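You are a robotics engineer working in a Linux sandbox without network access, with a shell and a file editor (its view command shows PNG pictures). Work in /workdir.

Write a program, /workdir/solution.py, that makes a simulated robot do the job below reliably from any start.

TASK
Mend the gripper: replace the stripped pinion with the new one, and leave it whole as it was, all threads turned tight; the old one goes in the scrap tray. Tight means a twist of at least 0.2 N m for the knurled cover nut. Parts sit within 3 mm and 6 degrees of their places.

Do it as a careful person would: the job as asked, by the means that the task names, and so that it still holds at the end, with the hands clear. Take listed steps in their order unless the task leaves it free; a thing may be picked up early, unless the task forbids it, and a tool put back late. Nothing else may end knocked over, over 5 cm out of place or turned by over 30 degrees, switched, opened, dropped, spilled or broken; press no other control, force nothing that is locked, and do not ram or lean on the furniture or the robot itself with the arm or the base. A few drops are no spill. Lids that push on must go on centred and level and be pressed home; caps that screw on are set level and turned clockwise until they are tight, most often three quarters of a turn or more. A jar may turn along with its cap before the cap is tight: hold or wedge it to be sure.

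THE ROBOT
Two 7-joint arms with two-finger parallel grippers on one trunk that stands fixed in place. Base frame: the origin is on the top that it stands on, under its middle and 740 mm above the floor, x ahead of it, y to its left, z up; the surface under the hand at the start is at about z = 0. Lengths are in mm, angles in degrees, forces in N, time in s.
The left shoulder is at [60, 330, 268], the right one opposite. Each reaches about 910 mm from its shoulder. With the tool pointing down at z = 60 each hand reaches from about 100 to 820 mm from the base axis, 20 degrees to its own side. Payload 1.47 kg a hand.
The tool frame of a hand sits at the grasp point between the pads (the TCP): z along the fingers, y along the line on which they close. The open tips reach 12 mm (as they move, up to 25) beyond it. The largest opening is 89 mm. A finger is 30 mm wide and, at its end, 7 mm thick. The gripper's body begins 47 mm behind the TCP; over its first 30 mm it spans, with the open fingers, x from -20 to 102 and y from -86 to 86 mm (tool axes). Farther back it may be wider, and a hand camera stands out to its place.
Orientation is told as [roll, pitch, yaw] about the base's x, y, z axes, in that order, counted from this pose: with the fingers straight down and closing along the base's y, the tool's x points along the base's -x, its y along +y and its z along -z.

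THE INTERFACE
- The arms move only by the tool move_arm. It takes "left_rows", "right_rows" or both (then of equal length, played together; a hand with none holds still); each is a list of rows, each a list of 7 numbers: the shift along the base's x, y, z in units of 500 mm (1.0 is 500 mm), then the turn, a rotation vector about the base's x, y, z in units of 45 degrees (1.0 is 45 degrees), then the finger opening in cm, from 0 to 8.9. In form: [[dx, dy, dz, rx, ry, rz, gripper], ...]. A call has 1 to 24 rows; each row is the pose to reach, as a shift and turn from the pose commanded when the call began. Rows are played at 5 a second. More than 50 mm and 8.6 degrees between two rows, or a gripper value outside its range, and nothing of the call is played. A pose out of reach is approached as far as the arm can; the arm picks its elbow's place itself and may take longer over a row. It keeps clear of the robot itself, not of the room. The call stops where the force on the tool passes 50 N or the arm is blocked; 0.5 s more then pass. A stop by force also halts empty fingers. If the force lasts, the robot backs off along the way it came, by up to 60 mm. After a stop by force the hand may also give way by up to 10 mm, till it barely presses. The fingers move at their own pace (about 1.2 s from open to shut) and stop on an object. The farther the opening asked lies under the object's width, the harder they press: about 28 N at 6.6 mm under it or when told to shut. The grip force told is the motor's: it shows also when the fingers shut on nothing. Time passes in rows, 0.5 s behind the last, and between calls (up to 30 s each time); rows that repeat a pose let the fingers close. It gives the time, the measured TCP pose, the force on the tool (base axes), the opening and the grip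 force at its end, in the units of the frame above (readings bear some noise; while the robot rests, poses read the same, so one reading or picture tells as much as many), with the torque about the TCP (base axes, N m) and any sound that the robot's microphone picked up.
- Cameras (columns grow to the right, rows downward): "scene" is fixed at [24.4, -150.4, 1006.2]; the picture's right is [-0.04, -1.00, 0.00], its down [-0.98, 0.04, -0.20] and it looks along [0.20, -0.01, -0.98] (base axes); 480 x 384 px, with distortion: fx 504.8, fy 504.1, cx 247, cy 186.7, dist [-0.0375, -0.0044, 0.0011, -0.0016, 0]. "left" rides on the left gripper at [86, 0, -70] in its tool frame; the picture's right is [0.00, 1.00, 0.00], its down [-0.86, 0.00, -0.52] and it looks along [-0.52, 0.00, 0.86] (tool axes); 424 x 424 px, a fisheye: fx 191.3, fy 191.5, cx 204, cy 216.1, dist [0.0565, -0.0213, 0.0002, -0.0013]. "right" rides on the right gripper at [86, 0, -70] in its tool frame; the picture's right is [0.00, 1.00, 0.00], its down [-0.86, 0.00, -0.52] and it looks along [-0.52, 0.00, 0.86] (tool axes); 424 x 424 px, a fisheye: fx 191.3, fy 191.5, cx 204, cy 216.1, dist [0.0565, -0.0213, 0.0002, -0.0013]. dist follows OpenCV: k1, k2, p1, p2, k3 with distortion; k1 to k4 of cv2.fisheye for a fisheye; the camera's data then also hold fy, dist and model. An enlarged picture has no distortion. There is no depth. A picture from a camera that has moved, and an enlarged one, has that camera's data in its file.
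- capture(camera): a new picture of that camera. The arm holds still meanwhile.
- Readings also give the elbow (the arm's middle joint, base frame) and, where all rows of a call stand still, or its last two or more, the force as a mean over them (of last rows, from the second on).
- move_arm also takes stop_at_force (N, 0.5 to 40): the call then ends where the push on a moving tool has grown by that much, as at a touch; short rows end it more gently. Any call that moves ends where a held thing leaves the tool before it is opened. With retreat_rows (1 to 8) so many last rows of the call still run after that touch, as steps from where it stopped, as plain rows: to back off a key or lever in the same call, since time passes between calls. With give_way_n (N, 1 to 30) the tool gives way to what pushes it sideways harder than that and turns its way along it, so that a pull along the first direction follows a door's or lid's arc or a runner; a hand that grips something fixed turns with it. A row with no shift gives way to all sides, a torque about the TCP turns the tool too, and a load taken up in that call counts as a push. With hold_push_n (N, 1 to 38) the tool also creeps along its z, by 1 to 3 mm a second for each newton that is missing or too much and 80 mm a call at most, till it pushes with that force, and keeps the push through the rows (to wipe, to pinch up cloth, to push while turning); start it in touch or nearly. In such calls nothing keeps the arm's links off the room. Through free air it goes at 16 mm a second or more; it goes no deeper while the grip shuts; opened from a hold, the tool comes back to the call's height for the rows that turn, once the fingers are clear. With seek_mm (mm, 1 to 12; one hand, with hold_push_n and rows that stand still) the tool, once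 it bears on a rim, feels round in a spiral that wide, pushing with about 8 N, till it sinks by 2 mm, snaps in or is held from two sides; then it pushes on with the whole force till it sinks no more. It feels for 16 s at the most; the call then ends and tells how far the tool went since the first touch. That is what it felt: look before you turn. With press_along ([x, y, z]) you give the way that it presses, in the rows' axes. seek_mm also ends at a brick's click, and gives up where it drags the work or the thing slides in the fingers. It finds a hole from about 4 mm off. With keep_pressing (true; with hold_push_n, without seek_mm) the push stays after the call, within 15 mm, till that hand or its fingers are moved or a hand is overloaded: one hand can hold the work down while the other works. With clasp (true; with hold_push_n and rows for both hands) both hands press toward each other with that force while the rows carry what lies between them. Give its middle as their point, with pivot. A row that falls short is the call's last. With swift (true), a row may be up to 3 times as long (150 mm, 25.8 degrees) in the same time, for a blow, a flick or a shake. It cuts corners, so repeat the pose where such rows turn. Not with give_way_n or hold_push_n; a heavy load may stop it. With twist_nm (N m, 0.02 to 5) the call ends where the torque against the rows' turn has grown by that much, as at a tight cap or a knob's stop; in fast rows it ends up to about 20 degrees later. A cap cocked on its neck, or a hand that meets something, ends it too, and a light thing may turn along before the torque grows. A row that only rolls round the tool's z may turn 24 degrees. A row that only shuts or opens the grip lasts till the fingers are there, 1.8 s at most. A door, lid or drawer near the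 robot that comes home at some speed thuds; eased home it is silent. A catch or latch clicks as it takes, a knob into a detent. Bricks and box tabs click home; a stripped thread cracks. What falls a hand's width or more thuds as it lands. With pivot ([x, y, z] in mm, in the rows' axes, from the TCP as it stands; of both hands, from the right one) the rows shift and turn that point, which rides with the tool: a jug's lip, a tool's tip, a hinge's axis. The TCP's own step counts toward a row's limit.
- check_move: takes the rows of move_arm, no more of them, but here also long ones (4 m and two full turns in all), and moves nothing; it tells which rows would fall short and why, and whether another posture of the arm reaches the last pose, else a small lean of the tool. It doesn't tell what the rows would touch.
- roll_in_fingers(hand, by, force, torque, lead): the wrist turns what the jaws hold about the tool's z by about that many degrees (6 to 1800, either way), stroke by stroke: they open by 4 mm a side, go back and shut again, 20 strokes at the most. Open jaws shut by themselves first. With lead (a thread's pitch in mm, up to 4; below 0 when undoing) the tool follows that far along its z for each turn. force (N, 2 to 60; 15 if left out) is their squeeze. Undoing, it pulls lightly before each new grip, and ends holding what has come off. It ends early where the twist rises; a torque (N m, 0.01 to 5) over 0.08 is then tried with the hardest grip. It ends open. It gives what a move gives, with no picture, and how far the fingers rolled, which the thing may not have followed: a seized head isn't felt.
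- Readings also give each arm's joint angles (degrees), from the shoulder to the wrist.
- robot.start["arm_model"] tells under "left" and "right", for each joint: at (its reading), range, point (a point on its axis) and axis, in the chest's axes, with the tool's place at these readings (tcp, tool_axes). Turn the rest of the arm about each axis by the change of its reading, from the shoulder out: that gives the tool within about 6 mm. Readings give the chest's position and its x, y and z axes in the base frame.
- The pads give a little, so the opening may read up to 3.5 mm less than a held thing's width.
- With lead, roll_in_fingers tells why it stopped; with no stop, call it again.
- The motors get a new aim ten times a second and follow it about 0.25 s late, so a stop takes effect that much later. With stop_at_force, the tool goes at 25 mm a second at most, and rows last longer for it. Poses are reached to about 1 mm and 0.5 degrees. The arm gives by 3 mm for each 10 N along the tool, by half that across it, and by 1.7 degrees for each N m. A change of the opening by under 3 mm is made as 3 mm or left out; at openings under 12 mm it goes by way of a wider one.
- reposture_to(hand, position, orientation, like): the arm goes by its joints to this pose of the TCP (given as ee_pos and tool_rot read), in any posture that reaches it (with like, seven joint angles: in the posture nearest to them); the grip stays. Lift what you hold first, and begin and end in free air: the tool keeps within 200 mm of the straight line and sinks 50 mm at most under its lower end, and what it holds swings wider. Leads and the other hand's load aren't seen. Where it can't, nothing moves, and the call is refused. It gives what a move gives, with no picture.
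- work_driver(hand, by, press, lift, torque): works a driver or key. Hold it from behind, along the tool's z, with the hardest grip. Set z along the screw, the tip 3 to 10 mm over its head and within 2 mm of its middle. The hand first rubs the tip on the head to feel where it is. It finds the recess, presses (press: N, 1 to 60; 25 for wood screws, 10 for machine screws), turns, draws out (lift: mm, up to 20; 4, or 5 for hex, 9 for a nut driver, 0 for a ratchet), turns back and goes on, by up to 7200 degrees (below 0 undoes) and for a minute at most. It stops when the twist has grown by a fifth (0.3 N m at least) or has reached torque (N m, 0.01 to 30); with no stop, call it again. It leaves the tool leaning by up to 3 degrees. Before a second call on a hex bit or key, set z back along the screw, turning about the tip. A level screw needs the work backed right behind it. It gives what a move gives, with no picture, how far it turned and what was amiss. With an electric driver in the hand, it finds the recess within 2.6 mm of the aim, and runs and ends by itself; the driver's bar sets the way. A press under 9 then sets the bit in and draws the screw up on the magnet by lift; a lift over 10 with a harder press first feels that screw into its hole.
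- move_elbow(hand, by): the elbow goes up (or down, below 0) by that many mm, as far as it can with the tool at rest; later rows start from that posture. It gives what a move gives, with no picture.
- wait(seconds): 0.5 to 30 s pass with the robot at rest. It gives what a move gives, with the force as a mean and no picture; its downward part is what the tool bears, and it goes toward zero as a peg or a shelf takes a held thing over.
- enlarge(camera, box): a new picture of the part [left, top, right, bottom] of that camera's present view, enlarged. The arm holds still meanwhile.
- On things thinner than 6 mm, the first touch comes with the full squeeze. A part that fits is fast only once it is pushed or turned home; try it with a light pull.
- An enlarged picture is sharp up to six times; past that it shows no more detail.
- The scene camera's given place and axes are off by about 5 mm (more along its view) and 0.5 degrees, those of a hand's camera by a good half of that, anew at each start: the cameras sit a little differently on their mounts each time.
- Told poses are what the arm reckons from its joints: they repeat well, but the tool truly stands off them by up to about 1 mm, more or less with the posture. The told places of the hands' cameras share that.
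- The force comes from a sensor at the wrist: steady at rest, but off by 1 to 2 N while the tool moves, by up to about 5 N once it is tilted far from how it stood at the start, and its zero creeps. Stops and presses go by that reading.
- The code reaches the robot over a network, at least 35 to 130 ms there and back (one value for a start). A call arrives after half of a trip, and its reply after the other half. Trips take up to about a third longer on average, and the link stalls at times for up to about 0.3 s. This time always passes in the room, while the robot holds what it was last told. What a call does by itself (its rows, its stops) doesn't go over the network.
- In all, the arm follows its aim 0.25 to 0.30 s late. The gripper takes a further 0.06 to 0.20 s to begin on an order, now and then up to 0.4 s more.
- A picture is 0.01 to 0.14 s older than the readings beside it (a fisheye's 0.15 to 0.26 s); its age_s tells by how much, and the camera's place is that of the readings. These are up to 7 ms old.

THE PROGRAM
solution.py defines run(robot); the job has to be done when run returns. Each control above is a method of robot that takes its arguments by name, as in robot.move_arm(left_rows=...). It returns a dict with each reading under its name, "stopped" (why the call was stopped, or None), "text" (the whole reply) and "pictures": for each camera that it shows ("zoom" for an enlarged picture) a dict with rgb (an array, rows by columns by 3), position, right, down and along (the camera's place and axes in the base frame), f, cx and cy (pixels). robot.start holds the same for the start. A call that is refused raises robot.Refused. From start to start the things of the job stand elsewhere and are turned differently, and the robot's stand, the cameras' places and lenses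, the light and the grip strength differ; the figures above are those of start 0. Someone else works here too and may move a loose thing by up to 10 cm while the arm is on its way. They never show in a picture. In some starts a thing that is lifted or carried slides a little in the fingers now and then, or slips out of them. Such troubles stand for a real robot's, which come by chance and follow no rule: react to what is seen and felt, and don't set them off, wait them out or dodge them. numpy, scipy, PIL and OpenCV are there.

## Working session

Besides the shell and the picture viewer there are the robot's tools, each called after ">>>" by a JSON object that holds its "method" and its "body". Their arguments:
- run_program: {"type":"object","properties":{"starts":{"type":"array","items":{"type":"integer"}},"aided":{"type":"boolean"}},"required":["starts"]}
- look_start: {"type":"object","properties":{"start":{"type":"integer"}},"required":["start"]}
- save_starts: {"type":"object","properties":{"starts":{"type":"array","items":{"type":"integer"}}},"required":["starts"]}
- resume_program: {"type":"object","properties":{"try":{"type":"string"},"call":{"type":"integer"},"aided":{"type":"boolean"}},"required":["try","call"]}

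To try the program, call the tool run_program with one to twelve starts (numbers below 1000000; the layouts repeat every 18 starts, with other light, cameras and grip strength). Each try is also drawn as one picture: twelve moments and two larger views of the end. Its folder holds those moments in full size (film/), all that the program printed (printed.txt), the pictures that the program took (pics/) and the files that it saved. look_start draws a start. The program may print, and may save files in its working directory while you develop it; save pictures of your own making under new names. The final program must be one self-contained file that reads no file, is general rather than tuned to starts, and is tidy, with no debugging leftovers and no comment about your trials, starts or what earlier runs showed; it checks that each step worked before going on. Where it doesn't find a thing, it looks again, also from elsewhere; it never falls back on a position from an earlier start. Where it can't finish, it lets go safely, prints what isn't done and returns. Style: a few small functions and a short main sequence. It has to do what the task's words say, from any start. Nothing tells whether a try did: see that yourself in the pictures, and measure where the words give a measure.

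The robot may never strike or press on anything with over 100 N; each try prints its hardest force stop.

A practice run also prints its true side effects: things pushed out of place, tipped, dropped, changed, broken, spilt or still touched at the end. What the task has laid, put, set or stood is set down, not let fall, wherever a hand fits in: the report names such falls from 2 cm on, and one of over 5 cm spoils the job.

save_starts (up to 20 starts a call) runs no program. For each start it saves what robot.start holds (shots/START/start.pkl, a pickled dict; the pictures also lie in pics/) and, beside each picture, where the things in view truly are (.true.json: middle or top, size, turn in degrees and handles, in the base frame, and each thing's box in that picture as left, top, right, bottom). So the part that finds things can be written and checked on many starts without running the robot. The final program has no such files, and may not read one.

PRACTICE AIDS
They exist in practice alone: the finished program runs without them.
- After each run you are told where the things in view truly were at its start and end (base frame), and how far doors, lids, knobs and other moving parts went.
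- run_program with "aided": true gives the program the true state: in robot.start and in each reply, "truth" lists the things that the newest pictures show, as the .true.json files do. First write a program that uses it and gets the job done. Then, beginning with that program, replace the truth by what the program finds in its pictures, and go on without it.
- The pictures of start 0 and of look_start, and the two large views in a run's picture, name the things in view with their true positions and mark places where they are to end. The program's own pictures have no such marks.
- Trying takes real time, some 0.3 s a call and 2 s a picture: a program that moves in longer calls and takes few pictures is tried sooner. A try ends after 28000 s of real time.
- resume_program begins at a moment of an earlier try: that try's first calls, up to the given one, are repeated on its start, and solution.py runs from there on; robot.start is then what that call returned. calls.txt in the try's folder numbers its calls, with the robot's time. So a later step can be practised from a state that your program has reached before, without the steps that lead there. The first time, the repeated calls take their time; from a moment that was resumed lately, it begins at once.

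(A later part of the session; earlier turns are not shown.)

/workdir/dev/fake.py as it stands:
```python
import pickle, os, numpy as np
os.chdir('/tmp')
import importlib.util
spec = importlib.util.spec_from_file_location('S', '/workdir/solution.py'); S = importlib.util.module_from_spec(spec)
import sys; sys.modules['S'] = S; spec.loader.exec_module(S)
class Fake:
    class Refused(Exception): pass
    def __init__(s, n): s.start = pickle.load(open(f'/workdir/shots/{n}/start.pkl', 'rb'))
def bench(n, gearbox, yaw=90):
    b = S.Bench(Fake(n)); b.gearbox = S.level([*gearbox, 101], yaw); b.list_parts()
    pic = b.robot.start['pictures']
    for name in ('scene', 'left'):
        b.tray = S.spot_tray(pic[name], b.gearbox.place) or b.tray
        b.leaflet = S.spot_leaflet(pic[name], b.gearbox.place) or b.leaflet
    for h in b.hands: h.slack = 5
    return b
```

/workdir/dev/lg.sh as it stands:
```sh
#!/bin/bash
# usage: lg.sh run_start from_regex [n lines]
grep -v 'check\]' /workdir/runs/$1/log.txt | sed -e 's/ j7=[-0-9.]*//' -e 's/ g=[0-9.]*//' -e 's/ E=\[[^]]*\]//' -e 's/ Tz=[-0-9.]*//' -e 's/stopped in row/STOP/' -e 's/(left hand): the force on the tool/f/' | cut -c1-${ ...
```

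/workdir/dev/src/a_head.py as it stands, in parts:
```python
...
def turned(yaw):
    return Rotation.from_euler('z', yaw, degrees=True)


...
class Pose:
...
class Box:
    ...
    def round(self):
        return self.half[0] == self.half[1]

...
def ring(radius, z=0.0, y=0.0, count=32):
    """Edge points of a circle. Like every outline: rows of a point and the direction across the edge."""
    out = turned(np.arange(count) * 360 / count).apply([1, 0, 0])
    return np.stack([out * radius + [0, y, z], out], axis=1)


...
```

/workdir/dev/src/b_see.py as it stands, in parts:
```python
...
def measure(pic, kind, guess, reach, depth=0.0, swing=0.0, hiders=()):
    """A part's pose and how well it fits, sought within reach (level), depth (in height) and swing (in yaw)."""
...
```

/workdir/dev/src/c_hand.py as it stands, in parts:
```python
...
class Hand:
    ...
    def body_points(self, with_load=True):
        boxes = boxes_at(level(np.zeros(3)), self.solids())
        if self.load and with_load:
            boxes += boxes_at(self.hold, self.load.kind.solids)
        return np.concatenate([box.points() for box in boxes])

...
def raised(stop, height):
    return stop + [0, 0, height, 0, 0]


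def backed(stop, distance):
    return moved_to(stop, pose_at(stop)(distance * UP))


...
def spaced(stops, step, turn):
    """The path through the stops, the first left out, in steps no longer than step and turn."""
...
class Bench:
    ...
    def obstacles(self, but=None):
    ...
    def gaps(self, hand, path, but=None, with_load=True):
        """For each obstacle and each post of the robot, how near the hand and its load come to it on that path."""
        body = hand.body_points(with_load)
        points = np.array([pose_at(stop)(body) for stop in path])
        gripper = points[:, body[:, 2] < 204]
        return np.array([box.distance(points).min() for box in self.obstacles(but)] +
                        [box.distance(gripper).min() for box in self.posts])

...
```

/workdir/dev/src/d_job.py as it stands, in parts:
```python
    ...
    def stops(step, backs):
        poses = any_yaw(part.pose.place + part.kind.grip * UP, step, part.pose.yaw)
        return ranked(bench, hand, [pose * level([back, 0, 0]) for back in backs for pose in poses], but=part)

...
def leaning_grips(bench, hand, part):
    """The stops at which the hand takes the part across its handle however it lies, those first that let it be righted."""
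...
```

```bash
cd /workdir/dev; ./lg.sh 033_start25 'FIT fit032' 62 200 | sed -e 's/ F=\[[^]]*\]//' ; ./lg.sh 033_start28 'LYING lie012' 12 200 | cut -c1-200;  grep -A22 -m1 'row 1 steps' /workdir/runs/033_start28/log.txt | head -5; grep -B22 -m1 'row 1 steps' /workdir/runs/033_start28/log.txt | grep -A1 File
```

```text
FIT fit032 nut guess [405.83  27.26  15.  ] -34.52 -> [403.8   27.79  15.  ] -28.2 score 0.36 TRUE [406.0, 28.0] top 15.0 yaw -69.0 tilt 180
  [646 l n17 o36 ] t=736.2 [406.9, 27.9, 76.5] r=[-0.4, -0.1, -0.2] w=36.0 J=[22, 12, 19, 130, -6, 38, -135]
  [648 l n1 o36 ] t=737.0 [405.2, 27.9, 77.3] r=[0.4, 0.0, -0.2] w=36.0 J=[23, 12, 19, 130, -7, 39, -134]
  [649 l n1 o36 ] t=737.8 [405.1, 28.1, 56.9] r=[-0.2, 0.2, 0.3] w=36.0 J=[23, 15, 18, 131, -8, 35, -133]
  [650 l n8 o36 {'stop_at_force': 6}] t=740.0 [406.2, 27.8, 27.5] r=[0.2, -0.2, -0.2] w=36.0 J=[24, 19, 17, 131, -11, 31, -131]
  [651 l n1 o0 ] t=741.2 [406.3, 27.7, 27.6] r=[0.2, -0.2, -0.2] w=26.0 J=[24, 19, 17, 131, -11, 31, -131]
  [652 l n8 o0 {'stop_at_force': 8}] t=743.4 [406.2, 28.0, 36.7] r=[-0.2, 0.1, -0.2] w=26.0 J=[23, 18, 18, 131, -10, 32, -132]
  [653 l n3 o0 {'stop_at_force': 12}] t=744.5 [406.5, 28.1, 45.7] r=[-0.2, 0.1, -0.2] w=26.0 J=[23, 17, 18, 131, -9, 34, -133]
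  [660 l n23 o0 ] t=757.0 [166.8, -198.8, 70.5] r=[-0.2, 59.8, -29.9] w=26.0 J=[54, 80, 33, 33, 7, 118, -133]
  [662 l n1 o0 ] t=757.9 [164.5, -198.5, 49.2] r=[-0.2, 60.3, -30.4] w=26.0 J=[57, 85, 34, 25, 5, 120, -134]
  [665 l n2 o0 ] t=760.2 [137.0, -183.0, 45.0] r=[0.0, 60.0, -30.0] w=26.0 J=[48, 72, 38, 56, 4, 104, -133]
  [666 l n21 o0 {'stop_at_force': 3}] t=764.0 [136.3, -183.2, 25.5] r=[0.1, 60.1, -30.0] w=26.0 J=[48, 75, 37, 55, 3, 103, -134] STOP 16 f changed by as much as was asked; the comman
  [668 l n1 o36 ] t=766.2 [135.3, -182.4, 25.3] r=[1.0, 60.0, -29.1] w=35.5 J=[48, 74, 37, 55, 3, 103, -134]
  [669 l n2 o36 ] t=767.2 [135.5, -182.2, 75.1] r=[-0.4, 59.8, -29.7] w=35.5 J=[46, 68, 39, 60, 5, 104, -132]
FIT fit033 nut guess [ 114.41 -170.22   15.  ] 96.5 -> [ 114.11 -168.25   15.  ] 95.98 score 0.48 TRUE [113.0, -168.0] top 15.0 yaw -105.0 tilt 180
  [674 l n19 o36 ] t=773.3 [115.0, -168.4, 200.3] r=[-0.8, 0.2, 28.5] w=35.5 J=[44, 9, 41, 113, -7, 59, -63]
  [675 l n1 o0 ] t=774.8 [114.5, -168.4, 200.6] r=[0.0, -0.1, 28.4] w=35.5 J=[80, 8, 4, 112, -1, 60, -67]
  [677 l n1 o36 ] t=775.6 [114.5, -168.4, 200.3] r=[0.0, -0.1, 28.4] w=35.5 J=[80, 8, 4, 112, -1, 60, -67]
FIT fit034 nut guess [ 114.11 -168.25   15.  ] 95.98 -> [ 112.93 -168.45   15.  ] 96.46 score 0.44 TRUE [113.0, -168.0] top 15.0 yaw -105.0 tilt 180
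  [682 l n19 o36 ] t=781.8 [113.0, -168.0, 78.8] r=[0.0, 0.4, 29.3] w=35.5 J=[81, 18, 3, 121, -1, 41, -66]
  [684 l n1 o36 ] t=782.6 [112.7, -168.5, 79.7] r=[0.2, -0.1, 28.8] w=35.5 J=[81, 18, 3, 120, -1, 42, -66]
FIT fit035 nut guess [ 112.93 -168.45   15.  ] 96.46 -> [ 111.39 -169.13   15.  ] 97.03 score 0.36 TRUE [113.0, -168.0] top 15.0 yaw -105.0 tilt 180
  [689 l n20 o36 ] t=788.6 [112.1, -168.2, 240.5] r=[-0.1, -0.1, -14.0] w=35.5 J=[76, 5, 8, 108, -1, 66, -109]
  [691 l n1 o36 ] t=789.5 [113.5, -169.2, 239.3] r=[-0.1, -0.1, -13.9] w=35.5 J=[76, 6, 8, 108, -1, 66, -109]
  [697 l n19 o36 ] t=795.6 [113.3, -167.5, 330.1] r=[0.1, -0.1, 101.0] w=35.5 J=[76, 4, 8, 95, 0, 81, 5]
  [699 l n3 o36 ] t=796.9 [113.2, -169.1, 201.2] r=[0.1, -0.1, 101.0] w=35.5 J=[75, 8, 10, 112, -1, 60, 6]
  [704 l n17 o36 ] t=802.2 [113.4, -168.6, 229.8] r=[-0.2, 0.1, 135.8] w=35.5 J=[75, 6, 9, 109, -1, 65, 41]
  [706 l n1 o36 ] t=803.0 [112.7, -169.0, 229.7] r=[0.3, 0.1, 136.3] w=35.5 J=[75, 6, 9, 110, -1, 64, 41]
  [711 l n17 o36 ] t=808.3 [112.7, -168.3, 199.9] r=[0.3, 0.1, -149.2] w=35.5 J=[77, 7, 7, 113, -1, 60, 116]
  [713 l n1 o36 ] t=809.1 [113.0, -168.3, 201.3] r=[-0.2, -0.1, -148.7] w=35.5 J=[77, 8, 7, 112, -1, 60, 116]
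LYING lie036 nut centre [ 112.45 -167.97    0.63] tilt 9.11 axis [0.15 0.06 0.99] yaw -31.74 shares [0.84 0.89 0.93 0.94] TRUE [113.0, -168.0] top 15.0 yaw -105.0 tilt 180
  [720 l n17 o36 ] t=817.3 [113.1, -168.2, 199.1] r=[-0.2, 0.0, 118.3] w=35.5 J=[70, 8, 14, 113, -2, 60, 24]
  [722 l n1 o36 ] t=818.1 [112.2, -167.6, 200.2] r=[-0.2, -0.1, 118.4] w=35.5 J=[70, 8, 14, 113, -2, 60, 24]
FIT fit037 nut guess [ 112.75 -167.86   15.  ] -31.74 -> [ 113.35 -168.45   15.  ] -31.96 score 0.5 TRUE [113.0, -168.0] top 15.0 yaw -105.0 tilt 180
  [727 l n19 o36 ] t=824.2 [113.1, -168.5, 79.8] r=[0.4, -0.3, 118.0] w=35.5 J=[76, 18, 8, 120, -3, 42, 24]
  [729 l n1 o36 ] t=825.0 [113.4, -168.5, 79.7] r=[-0.2, -0.1, 117.9] w=35.5 J=[76, 18, 8, 120, -4, 42, 25]
FIT fit038 nut guess [ 113.35 -168.45   15.  ] -31.96 -> [ 113.1  -167.79   15.  ] -31.51 score 0.4 TRUE [113.0, -168.0] top 15.0 yaw -105.0 tilt 180
  [734 l n17 o36 ] t=832.2 [125.3, -179.5, 76.7] r=[0.3, -19.9, 134.8] w=35.5 J=[71, 32, 8, 99, 7, 67, 30]
  [736 l n1 o36 ] t=833.1 [124.8, -180.5, 77.9] r=[-0.2, -19.9, 134.9] w=35.5 J=[72, 32, 8, 98, 7, 67, 30]
  [737 l n1 o36 ] t=833.9 [119.6, -175.0, 59.6] r=[-0.2, -19.9, 134.9] w=35.5 J=[72, 32, 8, 100, 7, 64, 30]
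  [738 l n8 o36 {'stop_at_force': 6}] t=836.0 [112.6, -167.6, 29.9] r=[0.3, -19.9, 135.2] w=35.5 J=[72, 34, 9, 104, 8, 59, 30]
  [739 l n1 o0 ] t=837.2 [112.7, -167.7, 30.1] r=[0.3, -19.9, 135.2] w=25.7 J=[72, 34, 9, 104, 8, 59, 30]
  [740 l n8 o0 {'stop_at_force': 8}] t=839.4 [113.0, -167.8, 39.0] r=[-0.1, -20.4, 135.4] w=25.7 J=[72, 33, 9, 103, 8, 61, 30]
  [741 l n3 o0 {'stop_at_force': 12}] t=840.6 [113.1, -167.7, 49.3] r=[-0.2, -19.9, 135.4] w=25.7 J=[72, 32, 9, 103, 7, 62, 31]
  [744 l n24 o0 ] t=848.6 [70.2, -170.0, 65.0] r=[-0.3, 60.1, -178.2] w=25.7 J=[82, 45, 36, 102, -72, 96, 152]
  [746 l n5 o0 ] t=850.3 [51.0, -169.6, 65.5] r=[-0.2, 59.9, -179.8] w=25.7 J=[78, 49, 44, 101, -76, 101, 153]
  [748 l n1 o0 ] t=851.1 [50.0, -170.2, 45.4] r=[0.2, 60.2, 179.7] w=25.7 J=[79, 51, 43, 101, -77, 100, 154]
  [751 l n2 o0 ] t=853.4 [85.9, -170.5, 41.4] r=[0.1, 60.1, -179.9] w=25.7 J=[75, 49, 41, 104, -79, 97, 154]
  [752 l n21 o0 {'stop_at_force': 3}] t=856.7 [85.2, -170.2, 25.5] r=[0.1, 60.1, -180.0] w=25.7 J=[76, 51, 40, 104, -80, 96, 155] STOP 14 f changed by as much as was asked; the comm
  [754 l n1 o36 ] t=858.7 [85.2, -170.2, 25.4] r=[0.1, 60.1, -180.0] w=35.5 J=[76, 51, 40, 104, -80, 96, 155]
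  [755 l n2 o36 ] t=859.8 [85.2, -170.3, 75.4] r=[0.0, 59.9, -179.8] w=35.5 J=[74, 45, 43, 105, -76, 97, 151]
FIT fit039 nut guess [ 114.87 -170.25   15.  ] -127.34 -> [ 106.98 -159.57   15.  ] -127.89 score 0.04 TRUE [82.0, -167.0] top 15.0 yaw -110.0 tilt 0
  [761 l n24 o36 ] t=867.6 [112.5, -169.8, 330.2] r=[-0.2, 40.0, 162.1] w=35.5 J=[49, -4, 50, 112, -39, 69, 95]
  [763 l n8 o36 ] t=869.9 [115.0, -170.1, 329.4] r=[0.3, 0.0, 120.2] w=35.5 J=[50, 6, 36, 95, -3, 80, 26]
  [764 l n1 o0 ] t=871.3 [115.3, -170.4, 329.3] r=[-0.2, -0.1, 120.3] w=35.5 J=[79, 5, 5, 94, -1, 81, 24]
  [766 l n3 o36 ] t=872.6 [114.7, -170.1, 200.9] r=[0.3, 0.0, 120.3] w=35.5 J=[78, 8, 6, 112, -1, 60, 24]
FIT fit040 nut guess [ 114.87 -170.25   15.  ] -127.34 -> [ 105.61 -173.     15.  ] -127.34 score 0.02 TRUE [82.0, -167.0] top 15.0 yaw -110.0 tilt 0
  [771 l n24 o36 ] t=879.6 [115.4, -170.4, 330.0] r=[0.1, 0.3, 32.3] w=35.5 J=[72, 5, 13, 94, -1, 81, -63]
  [773 l n11 o36 ] t=882.4 [114.8, -170.3, 329.9] r=[0.1, 0.3, -13.9] w=35.5 J=[69, 5, 15, 94, -1, 81, -109]
  [774 l n1 o0 ] t=883.5 [115.2, -170.0, 329.5] r=[-0.1, 0.0, -14.0] w=35.5 J=[84, 5, 0, 95, 0, 80, -110]
  [776 l n2 o36 ] t=884.6 [114.7, -170.8, 240.8] r=[0.1, 0.0, -13.4] w=35.5 J=[82, 6, 1, 108, 0, 66, -110]
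  [782 l n18 o36 ] t=890.6 [114.6, -170.6, 330.1] r=[0.1, 0.0, 101.0] w=35.5 J=[82, 5, 2, 94, 0, 81, 5]
LYING lie012 nut centre [ 208.45 -151.22   10.31] tilt 66.1 axis [0.09 0.91 0.41] yaw 121.98 shares [0.87 0.9  0.92 0.93] TRUE [209.0, -149.0] top 15.0 yaw -115.0 tilt 0
  [408 l n19 o36 ] t=466.4 [203.7, -165.6, 74.8] r=[-0.2, 20.0, -105.1] w=36.0 F=[0.3, 0.1, 0.5] J=[88, 33, -12, 96, -3, 69, 153]
  [410 l n1 o36 ] t=467.2 [205.0, -165.8, 74.6] r=[0.1, 20.1, -104.7] w=36.0 F=[0.1, 0.0, 0.7] J=[88, 33, -12, 96, -3, 69, 153]
  [411 l n1 o36 ] t=468.1 [205.9, -159.8, 55.9] r=[0.1, 20.1, -104.8] w=36.0 F=[0.1, 0.2, 0.5] J=[88, 34, -12, 98, -3, 66, 153]
  [412 l n8 o36 {'stop_at_force': 6}] t=470.4 [208.7, -149.4, 28.1] r=[0.1, 19.9, -105.3] w=36.0 F=[0.1, -0.5, 2.1] J=[87, 35, -12, 102, -3, 61, 153]
  [413 l n1 o0 ] t=471.6 [208.5, -149.5, 28.6] r=[0.0, 19.9, -105.3] w=25.7 F=[-0.2, 0.6, 4.2] J=[87, 35, -12, 102, -3, 61, 153]
  [414 l n8 o0 {'stop_at_force': 8}] t=473.8 [208.4, -149.6, 36.6] r=[0.1, 19.9, -105.3] w=25.7 F=[0.2, 0.2, 0.3] J=[87, 34, -12, 102, -3, 62, 153]
  [415 l n3 o0 {'stop_at_force': 12}] t=475.1 [208.5, -148.9, 46.9] r=[0.1, 19.9, -105.3] w=25.7 F=[0.1, 0.2, 0.0] J=[87, 33, -12, 102, -3, 63, 153]
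  [431 l n24 o0 ] t=495.0 [186.9, -166.0, 199.5] r=[-0.4, 35.2, 147.8] w=25.7 F=[0.0, 0.7, 0.2] J=[87, -1, -4, 131, -49, 37, 88]
  [433 l n24 o0 ] t=500.9 [157.8, -188.2, 199.9] r=[0.1, 50.1, 6.2] w=25.7 F=[0.3, 0.3, 0.2] J=[87, 30, -34, 94, 57, 95, -135]
Traceback (most recent call last):
  File "solution.py", line 1529, in torture
Refused: row 1 steps farther than a row can; nothing moved

RESULT failed nut row 1 steps farther than a row can; nothing moved
  [436 l n1 o36 ] t=502.1 [158.0, -188.1, 200.0] r=[0.1, 50.1, 5.8] w=35.6 g=0.1 F=[0.2, 0.2, 0.4] Tz=-0.03 J=[87, 30, -34, 94, 57, 96, -135] j7=-134.8 E=[99, 146, 498] heard: thud
  [437 l n1 o46 ] t=503.3 [158.0, -188.1, 199.9] r=[0.1, 50.1, 5.8] w=45.5 g=0.1 F=[0.2, 0.2, 0.3] Tz=-0.02 J=[87, 30, -34, 94, 57, 96, -135] j7=-134.8 E=[99, 146, 498]
  File "solution.py", line 1155, in set_aside
    goal = hover_over(bench, hand, free_spots(bench, hands or [hand]), LOW)
  File "solution.py", line 1128, in hover_over
    return travel(bench, hand, chain.from_iterable(stops), height, but)
  File "solution.py", line 838, in travel
    if IN_REACH in verdict and hand.pursue(route) and hand.pursue([near]):
--
  File "solution.py", line 608, in pursue
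    self.play(path[k:k + 24])
--
  File "solution.py", line 1512, in torture_play
    return _play(self, path, **guards)
  File "solution.py", line 591, in play
    reply = self.read(self.robot.move_arm(**self.rows(path), **guards))
--
  File "solution.py", line 1410, in call
    d = getattr(self._r, name)(**kw)
--
```

```bash
cd /workdir/runs; python3 - <<'E'
import cv2, numpy as np
a = [cv2.imread(f) for f in ('033_start25/lie011.jpg','033_start25/lie046.jpg','033_start28/lie012.jpg','033_start28/lie026.jpg')]
cv2.imwrite('/tmp/m1.png', np.vstack(a))
fs = ['033_start25/fit%03d.jpg' % k for k in (12,13,28,29,33,34,42,43)]
ims = [cv2.resize(cv2.imread(f), (380,380)) for f in fs]
cv2.imwrite('/tmp/m2.png', np.vstack([np.hstack(ims[:4]), np.hstack(ims[4:])]))
E
```

```text
(no output)
```

View /tmp/m2.png

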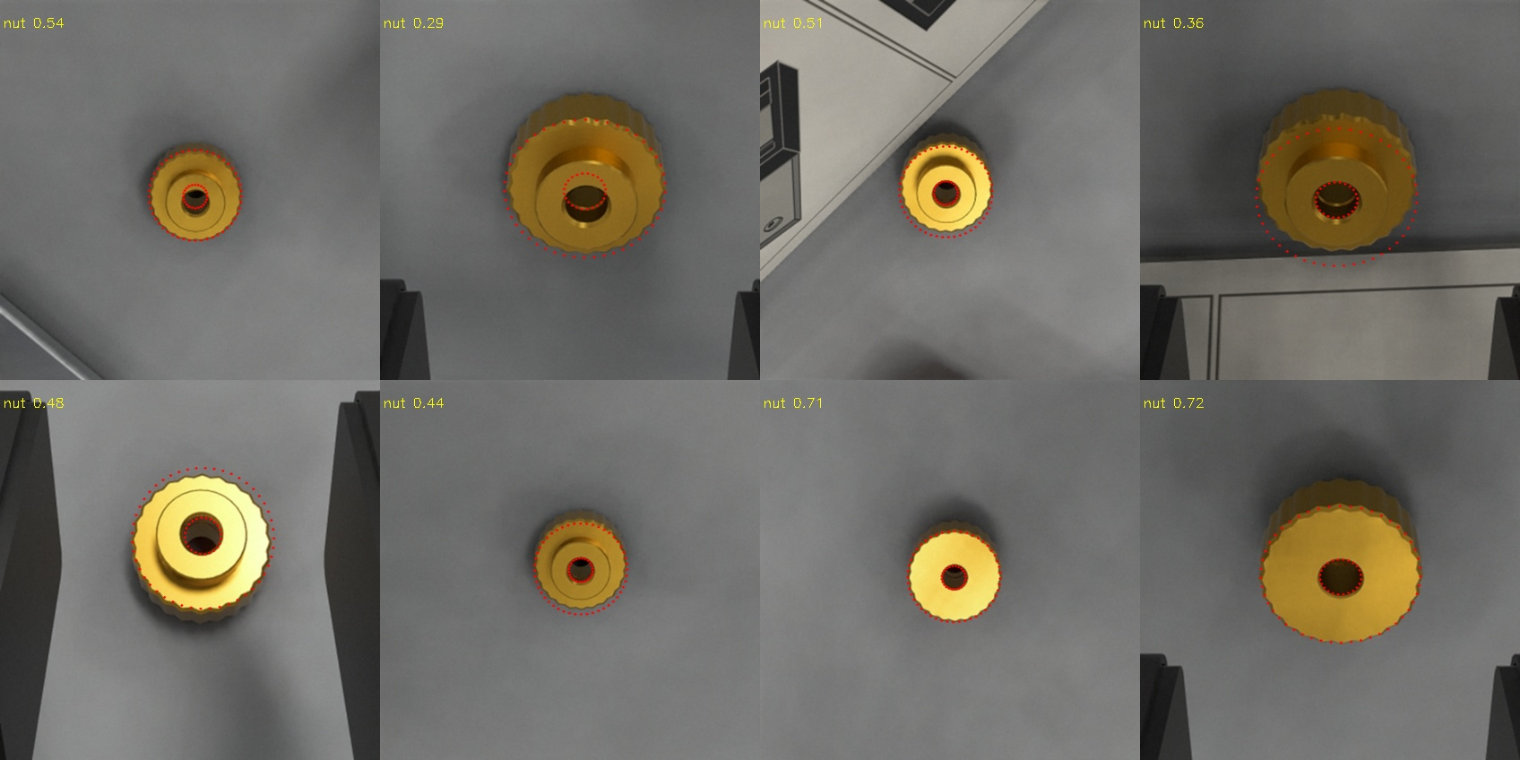

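```bash
cd /workdir/dev; cat > t9.py <<'E'
from fake import *
import time, glob, re
from dataclasses import replace
np.set_printoptions(precision=2, suppress=True, linewidth=200)
def load(f):
    d = pickle.load(open(f, 'rb')); P = lambda p: S.Pose(p[0], S.Rotation.from_quat(p[1]))
    return d['pic'], P(d['guess']), P(d['pose']), d['options']
down = ['/workdir/runs/033_start25/fit%03d.pkl' % k for k in (12,13,15,16,18,19,21,22,28,29,31,32,33,34,35,37,38)]
for h in (4, 5, 6, 7):
  for rc in (7.6, 8):
    k = replace(S.NUT, outline=np.concatenate([S.ring(3.3, count=24), S.ring(rc, count=32), S.ring(12.75, -h, count=48)]))
    sc = [S.measure(load(f)[0], k, load(f)[2], 4)[1] for f in down[::2]+down[1::4]]
    print(h, rc, np.mean(sc).round(3), np.array(sc))
b = bench(10, (308,-88), -45); h = b.worker
for n in b.nuts: n.pose = None
axis = np.array([-0.32,0.4,0.86]); axis /= np.linalg.norm(axis)
x = S.turned(133.89).apply([1,0,0]); x -= axis*(x@axis); x /= np.linalg.norm(x)
R = S.Rotation.from_matrix(np.column_stack([x, np.cross(axis, x), axis]))
b.cover.pose = S.Pose(np.array([304.06,-82.81,99.97]) + 10*axis, R); h.opening = 36
obs = b.obstacles(b.cover) + b.posts
t = time.time(); stops = list(S.leaning_grips(b, h, b.cover)); print(len(stops), time.time() - t)
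for s in stops[:30]:
    near = S.backed(s, 50); g = b.gaps(h, S.spaced([S.raised(near, 60), near, s], 15, 1), b.cover)
    print(s.round(), g.min().round(1), g.argmin(), b.gaps(h, [near]).min().round(1))
t = time.time()
for i in range(100): b.gaps(h, [s])
print((time.time()-t)*10, 'ms', len(h.body_points()), len(obs))
E
python3 t9.py; grep -A12 'LYING lie026' /workdir/runs/033_start28/log.txt | cut -c1-250
```

```text
4 7.6 0.583 [0.63 0.61 0.62 0.63 0.57 0.55 0.58 0.58 0.59 0.58 0.57 0.46 0.61]
4 8 0.623 [0.67 0.65 0.67 0.66 0.61 0.6  0.63 0.56 0.65 0.61 0.6  0.55 0.63]
5 7.6 0.58 [0.63 0.62 0.65 0.65 0.51 0.49 0.59 0.59 0.61 0.57 0.56 0.46 0.61]
5 8 0.634 [0.66 0.63 0.66 0.66 0.58 0.57 0.66 0.65 0.68 0.67 0.65 0.56 0.62]
6 7.6 0.557 [0.6  0.6  0.62 0.64 0.47 0.63 0.49 0.55 0.6  0.5  0.51 0.46 0.6 ]
6 8 0.598 [0.62 0.6  0.62 0.61 0.55 0.53 0.66 0.6  0.64 0.6  0.6  0.54 0.6 ]
7 7.6 0.517 [0.55 0.57 0.58 0.6  0.64 0.45 0.51 0.47 0.5  0.43 0.45 0.42 0.56]
7 8 0.56 [0.54 0.57 0.57 0.57 0.65 0.53 0.64 0.52 0.56 0.54 0.54 0.51 0.55]
30 0.15773987770080566
[303. -82. 116. 128.  -0.] 10.0 12 25.0
[303. -82. 116. 135.  -0.] 9.0 12 27.4
[303. -82. 116. 142.  -0.] 8.0 12 25.1
[303. -82. 116. 120.  -0.] 9.0 12 21.8
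[303. -82. 116. 112.  -0.] 8.1 12 18.0
[303. -82. 120. 128.  20.] 10.1 3 15.9
[303. -82. 120. 135.  20.] 9.1 12 18.1
[303. -82. 120. 142.  20.] 8.1 12 15.9
[303. -82. 120. 120.  20.] 9.1 12 12.7
[303. -82. 120. 128. -20.] 2.6 6 28.8
[303. -82. 120. 135. -20.] 2.6 6 28.5
[303. -82. 120. 112.  20.] 5.7 7 9.1
[303. -82. 120. 120. -20.] 2.6 6 27.2
[303. -82. 120. 142. -20.] 2.6 6 28.7
[303. -82. 120. 112. -20.] 2.6 6 23.6
[302. -81. 120. 128.  40.] 0.0 7 3.0
[302. -81. 120. 135.  40.] 0.9 7 4.3
[302. -80. 120. 120.  40.] 0.0 7 0.0
[303. -80. 120. 112.  40.] 0.0 7 0.0
[302. -81. 120. 142.  40.] 0.0 7 3.0
[300. -77. 120. 128.  60.] 0.0 7 0.0
[301. -77. 120. 112.  60.] 0.0 7 0.0
[300. -77. 120. 120.  60.] 0.0 7 0.0
[299. -78. 120. 135.  60.] 0.0 7 2.0
[299. -78. 120. 142.  60.] 0.0 7 0.0
[304. -82. 120. 128. -30.] 0.0 6 22.9
[304. -82. 120. 135. -30.] 0.0 6 24.8
[304. -82. 120. 120. -30.] 0.0 6 20.0
[304. -82. 120. 142. -30.] 0.0 6 22.5
[303. -82. 120. 112. -30.] 0.0 6 17.0
3.736119270324707 ms 1896 18
LYING lie026 cover centre [304.06 -82.81  99.97] tilt 30.76 axis [-0.32  0.4   0.86] yaw 133.89 shares [0.93 0.94 0.96 0.97] TRUE [304.0, -84.0] top 122.0 yaw 133.0 tilt 27
  [662 l n17 o36 ] t=763.3 [303.4, -82.2, 165.3] r=[-0.3, -0.1, 127.5] w=36.0 g=0.0 F=[0.0, 0.1, 0.6] Tz=0.03 J=[49, 6, 11, 121, -2, 54, 8] j7=8.3 E=[106, 262, 554]
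  [664 l n1 o36 ] t=764.2 [303.6, -81.7, 166.2] r=[0.1, 0.2, 127.6] w=36.0 g=0.0 F=[0.0, 0.1, 0.5] Tz=0.02 J=[49, 6, 11, 121, -1, 53, 8] j7=8.0 E=[105, 264, 555]
  [665 l n1 o36 ] t=765.0 [302.3, -81.2, 146.1] r=[0.0, 0.0, 127.6] w=36.0 g=0.0 F=[0.1, 0.3, 0.6] Tz=0.02 J=[49, 7, 11, 123, -2, 50, 8] j7=8.3 E=[110, 257, 552]
  [666 l n8 o36 {'stop_at_force': 6}] t=767.3 [304.0, -82.7, 125.9] r=[0.0, 0.5, 127.7] w=36.0 g=0.1 F=[0.0, 0.2, 3.1] Tz=0.02 J=[49, 9, 11, 124, -2, 46, 9] j7=8.9 E=[117, 250, 549] stopped in row 8 (left hand): the force on the tool changed by as mu
  [668 l n1 o36 ] t=769.1 [302.6, -80.9, 164.3] r=[0.2, 0.0, 127.8] w=36.0 g=0.1 F=[0.1, 0.1, 0.4] Tz=0.03 J=[48, 6, 11, 121, -1, 53, 8] j7=8.0 E=[106, 263, 555]
  [671 l n24 o36 ] t=774.8 [335.3, -86.5, 379.7] r=[0.0, 0.0, 51.7] w=36.0 g=0.0 F=[0.1, 0.2, 0.3] Tz=0.01 J=[43, 6, 14, 86, -1, 89, -71] j7=-70.8 E=[108, 267, 555]
  [673 l n13 o36 ] t=778.1 [356.1, -86.8, 380.9] r=[0.1, 0.0, 0.0] w=36.0 g=0.0 F=[0.0, 0.1, 0.7] Tz=0.01 J=[40, 8, 17, 82, -2, 90, -124] j7=-123.6 E=[122, 259, 550]
  [674 l n1 o0 ] t=779.2 [355.9, -86.6, 380.8] r=[0.1, 0.0, 0.1] w=36.0 g=0.0 F=[0.0, 0.2, 0.6] Tz=0.02 J=[51, 8, 4, 82, -1, 90, -125] j7=-124.9 E=[115, 255, 551]
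  [676 l n1 o36 ] t=780.1 [357.4, -87.1, 379.9] r=[0.1, 0.0, 0.1] w=36.0 g=0.0 F=[0.2, 0.2, 0.5] Tz=0.02 J=[51, 8, 4, 82, -1, 90, -125] j7=-125.0 E=[116, 255, 550]
  [679 check] left hand would fall short: row 13, 14, 15, 16, 17, 18, 19 (row 13: the arm is stretched; short by 4.0 mm and 0.0 degrees; no clear posture reaches the last pose from here; it does with the tool turne
  [680 check] left hand would fall short: row 17, 18, 19 (row 17: the arm is stretched; short by 12.0 mm and 0.0 degrees; no clear posture reaches the last pose from here; it does with the tool turned by [-15.0, 0.
  [681 check] left hand would fall short: row 17, 18, 19 (row 17: the arm is stretched; short by 9.0 mm and 0.0 degrees; no clear posture reaches the last pose from here; it does with the tool turned by [-15.0, 0.0
```

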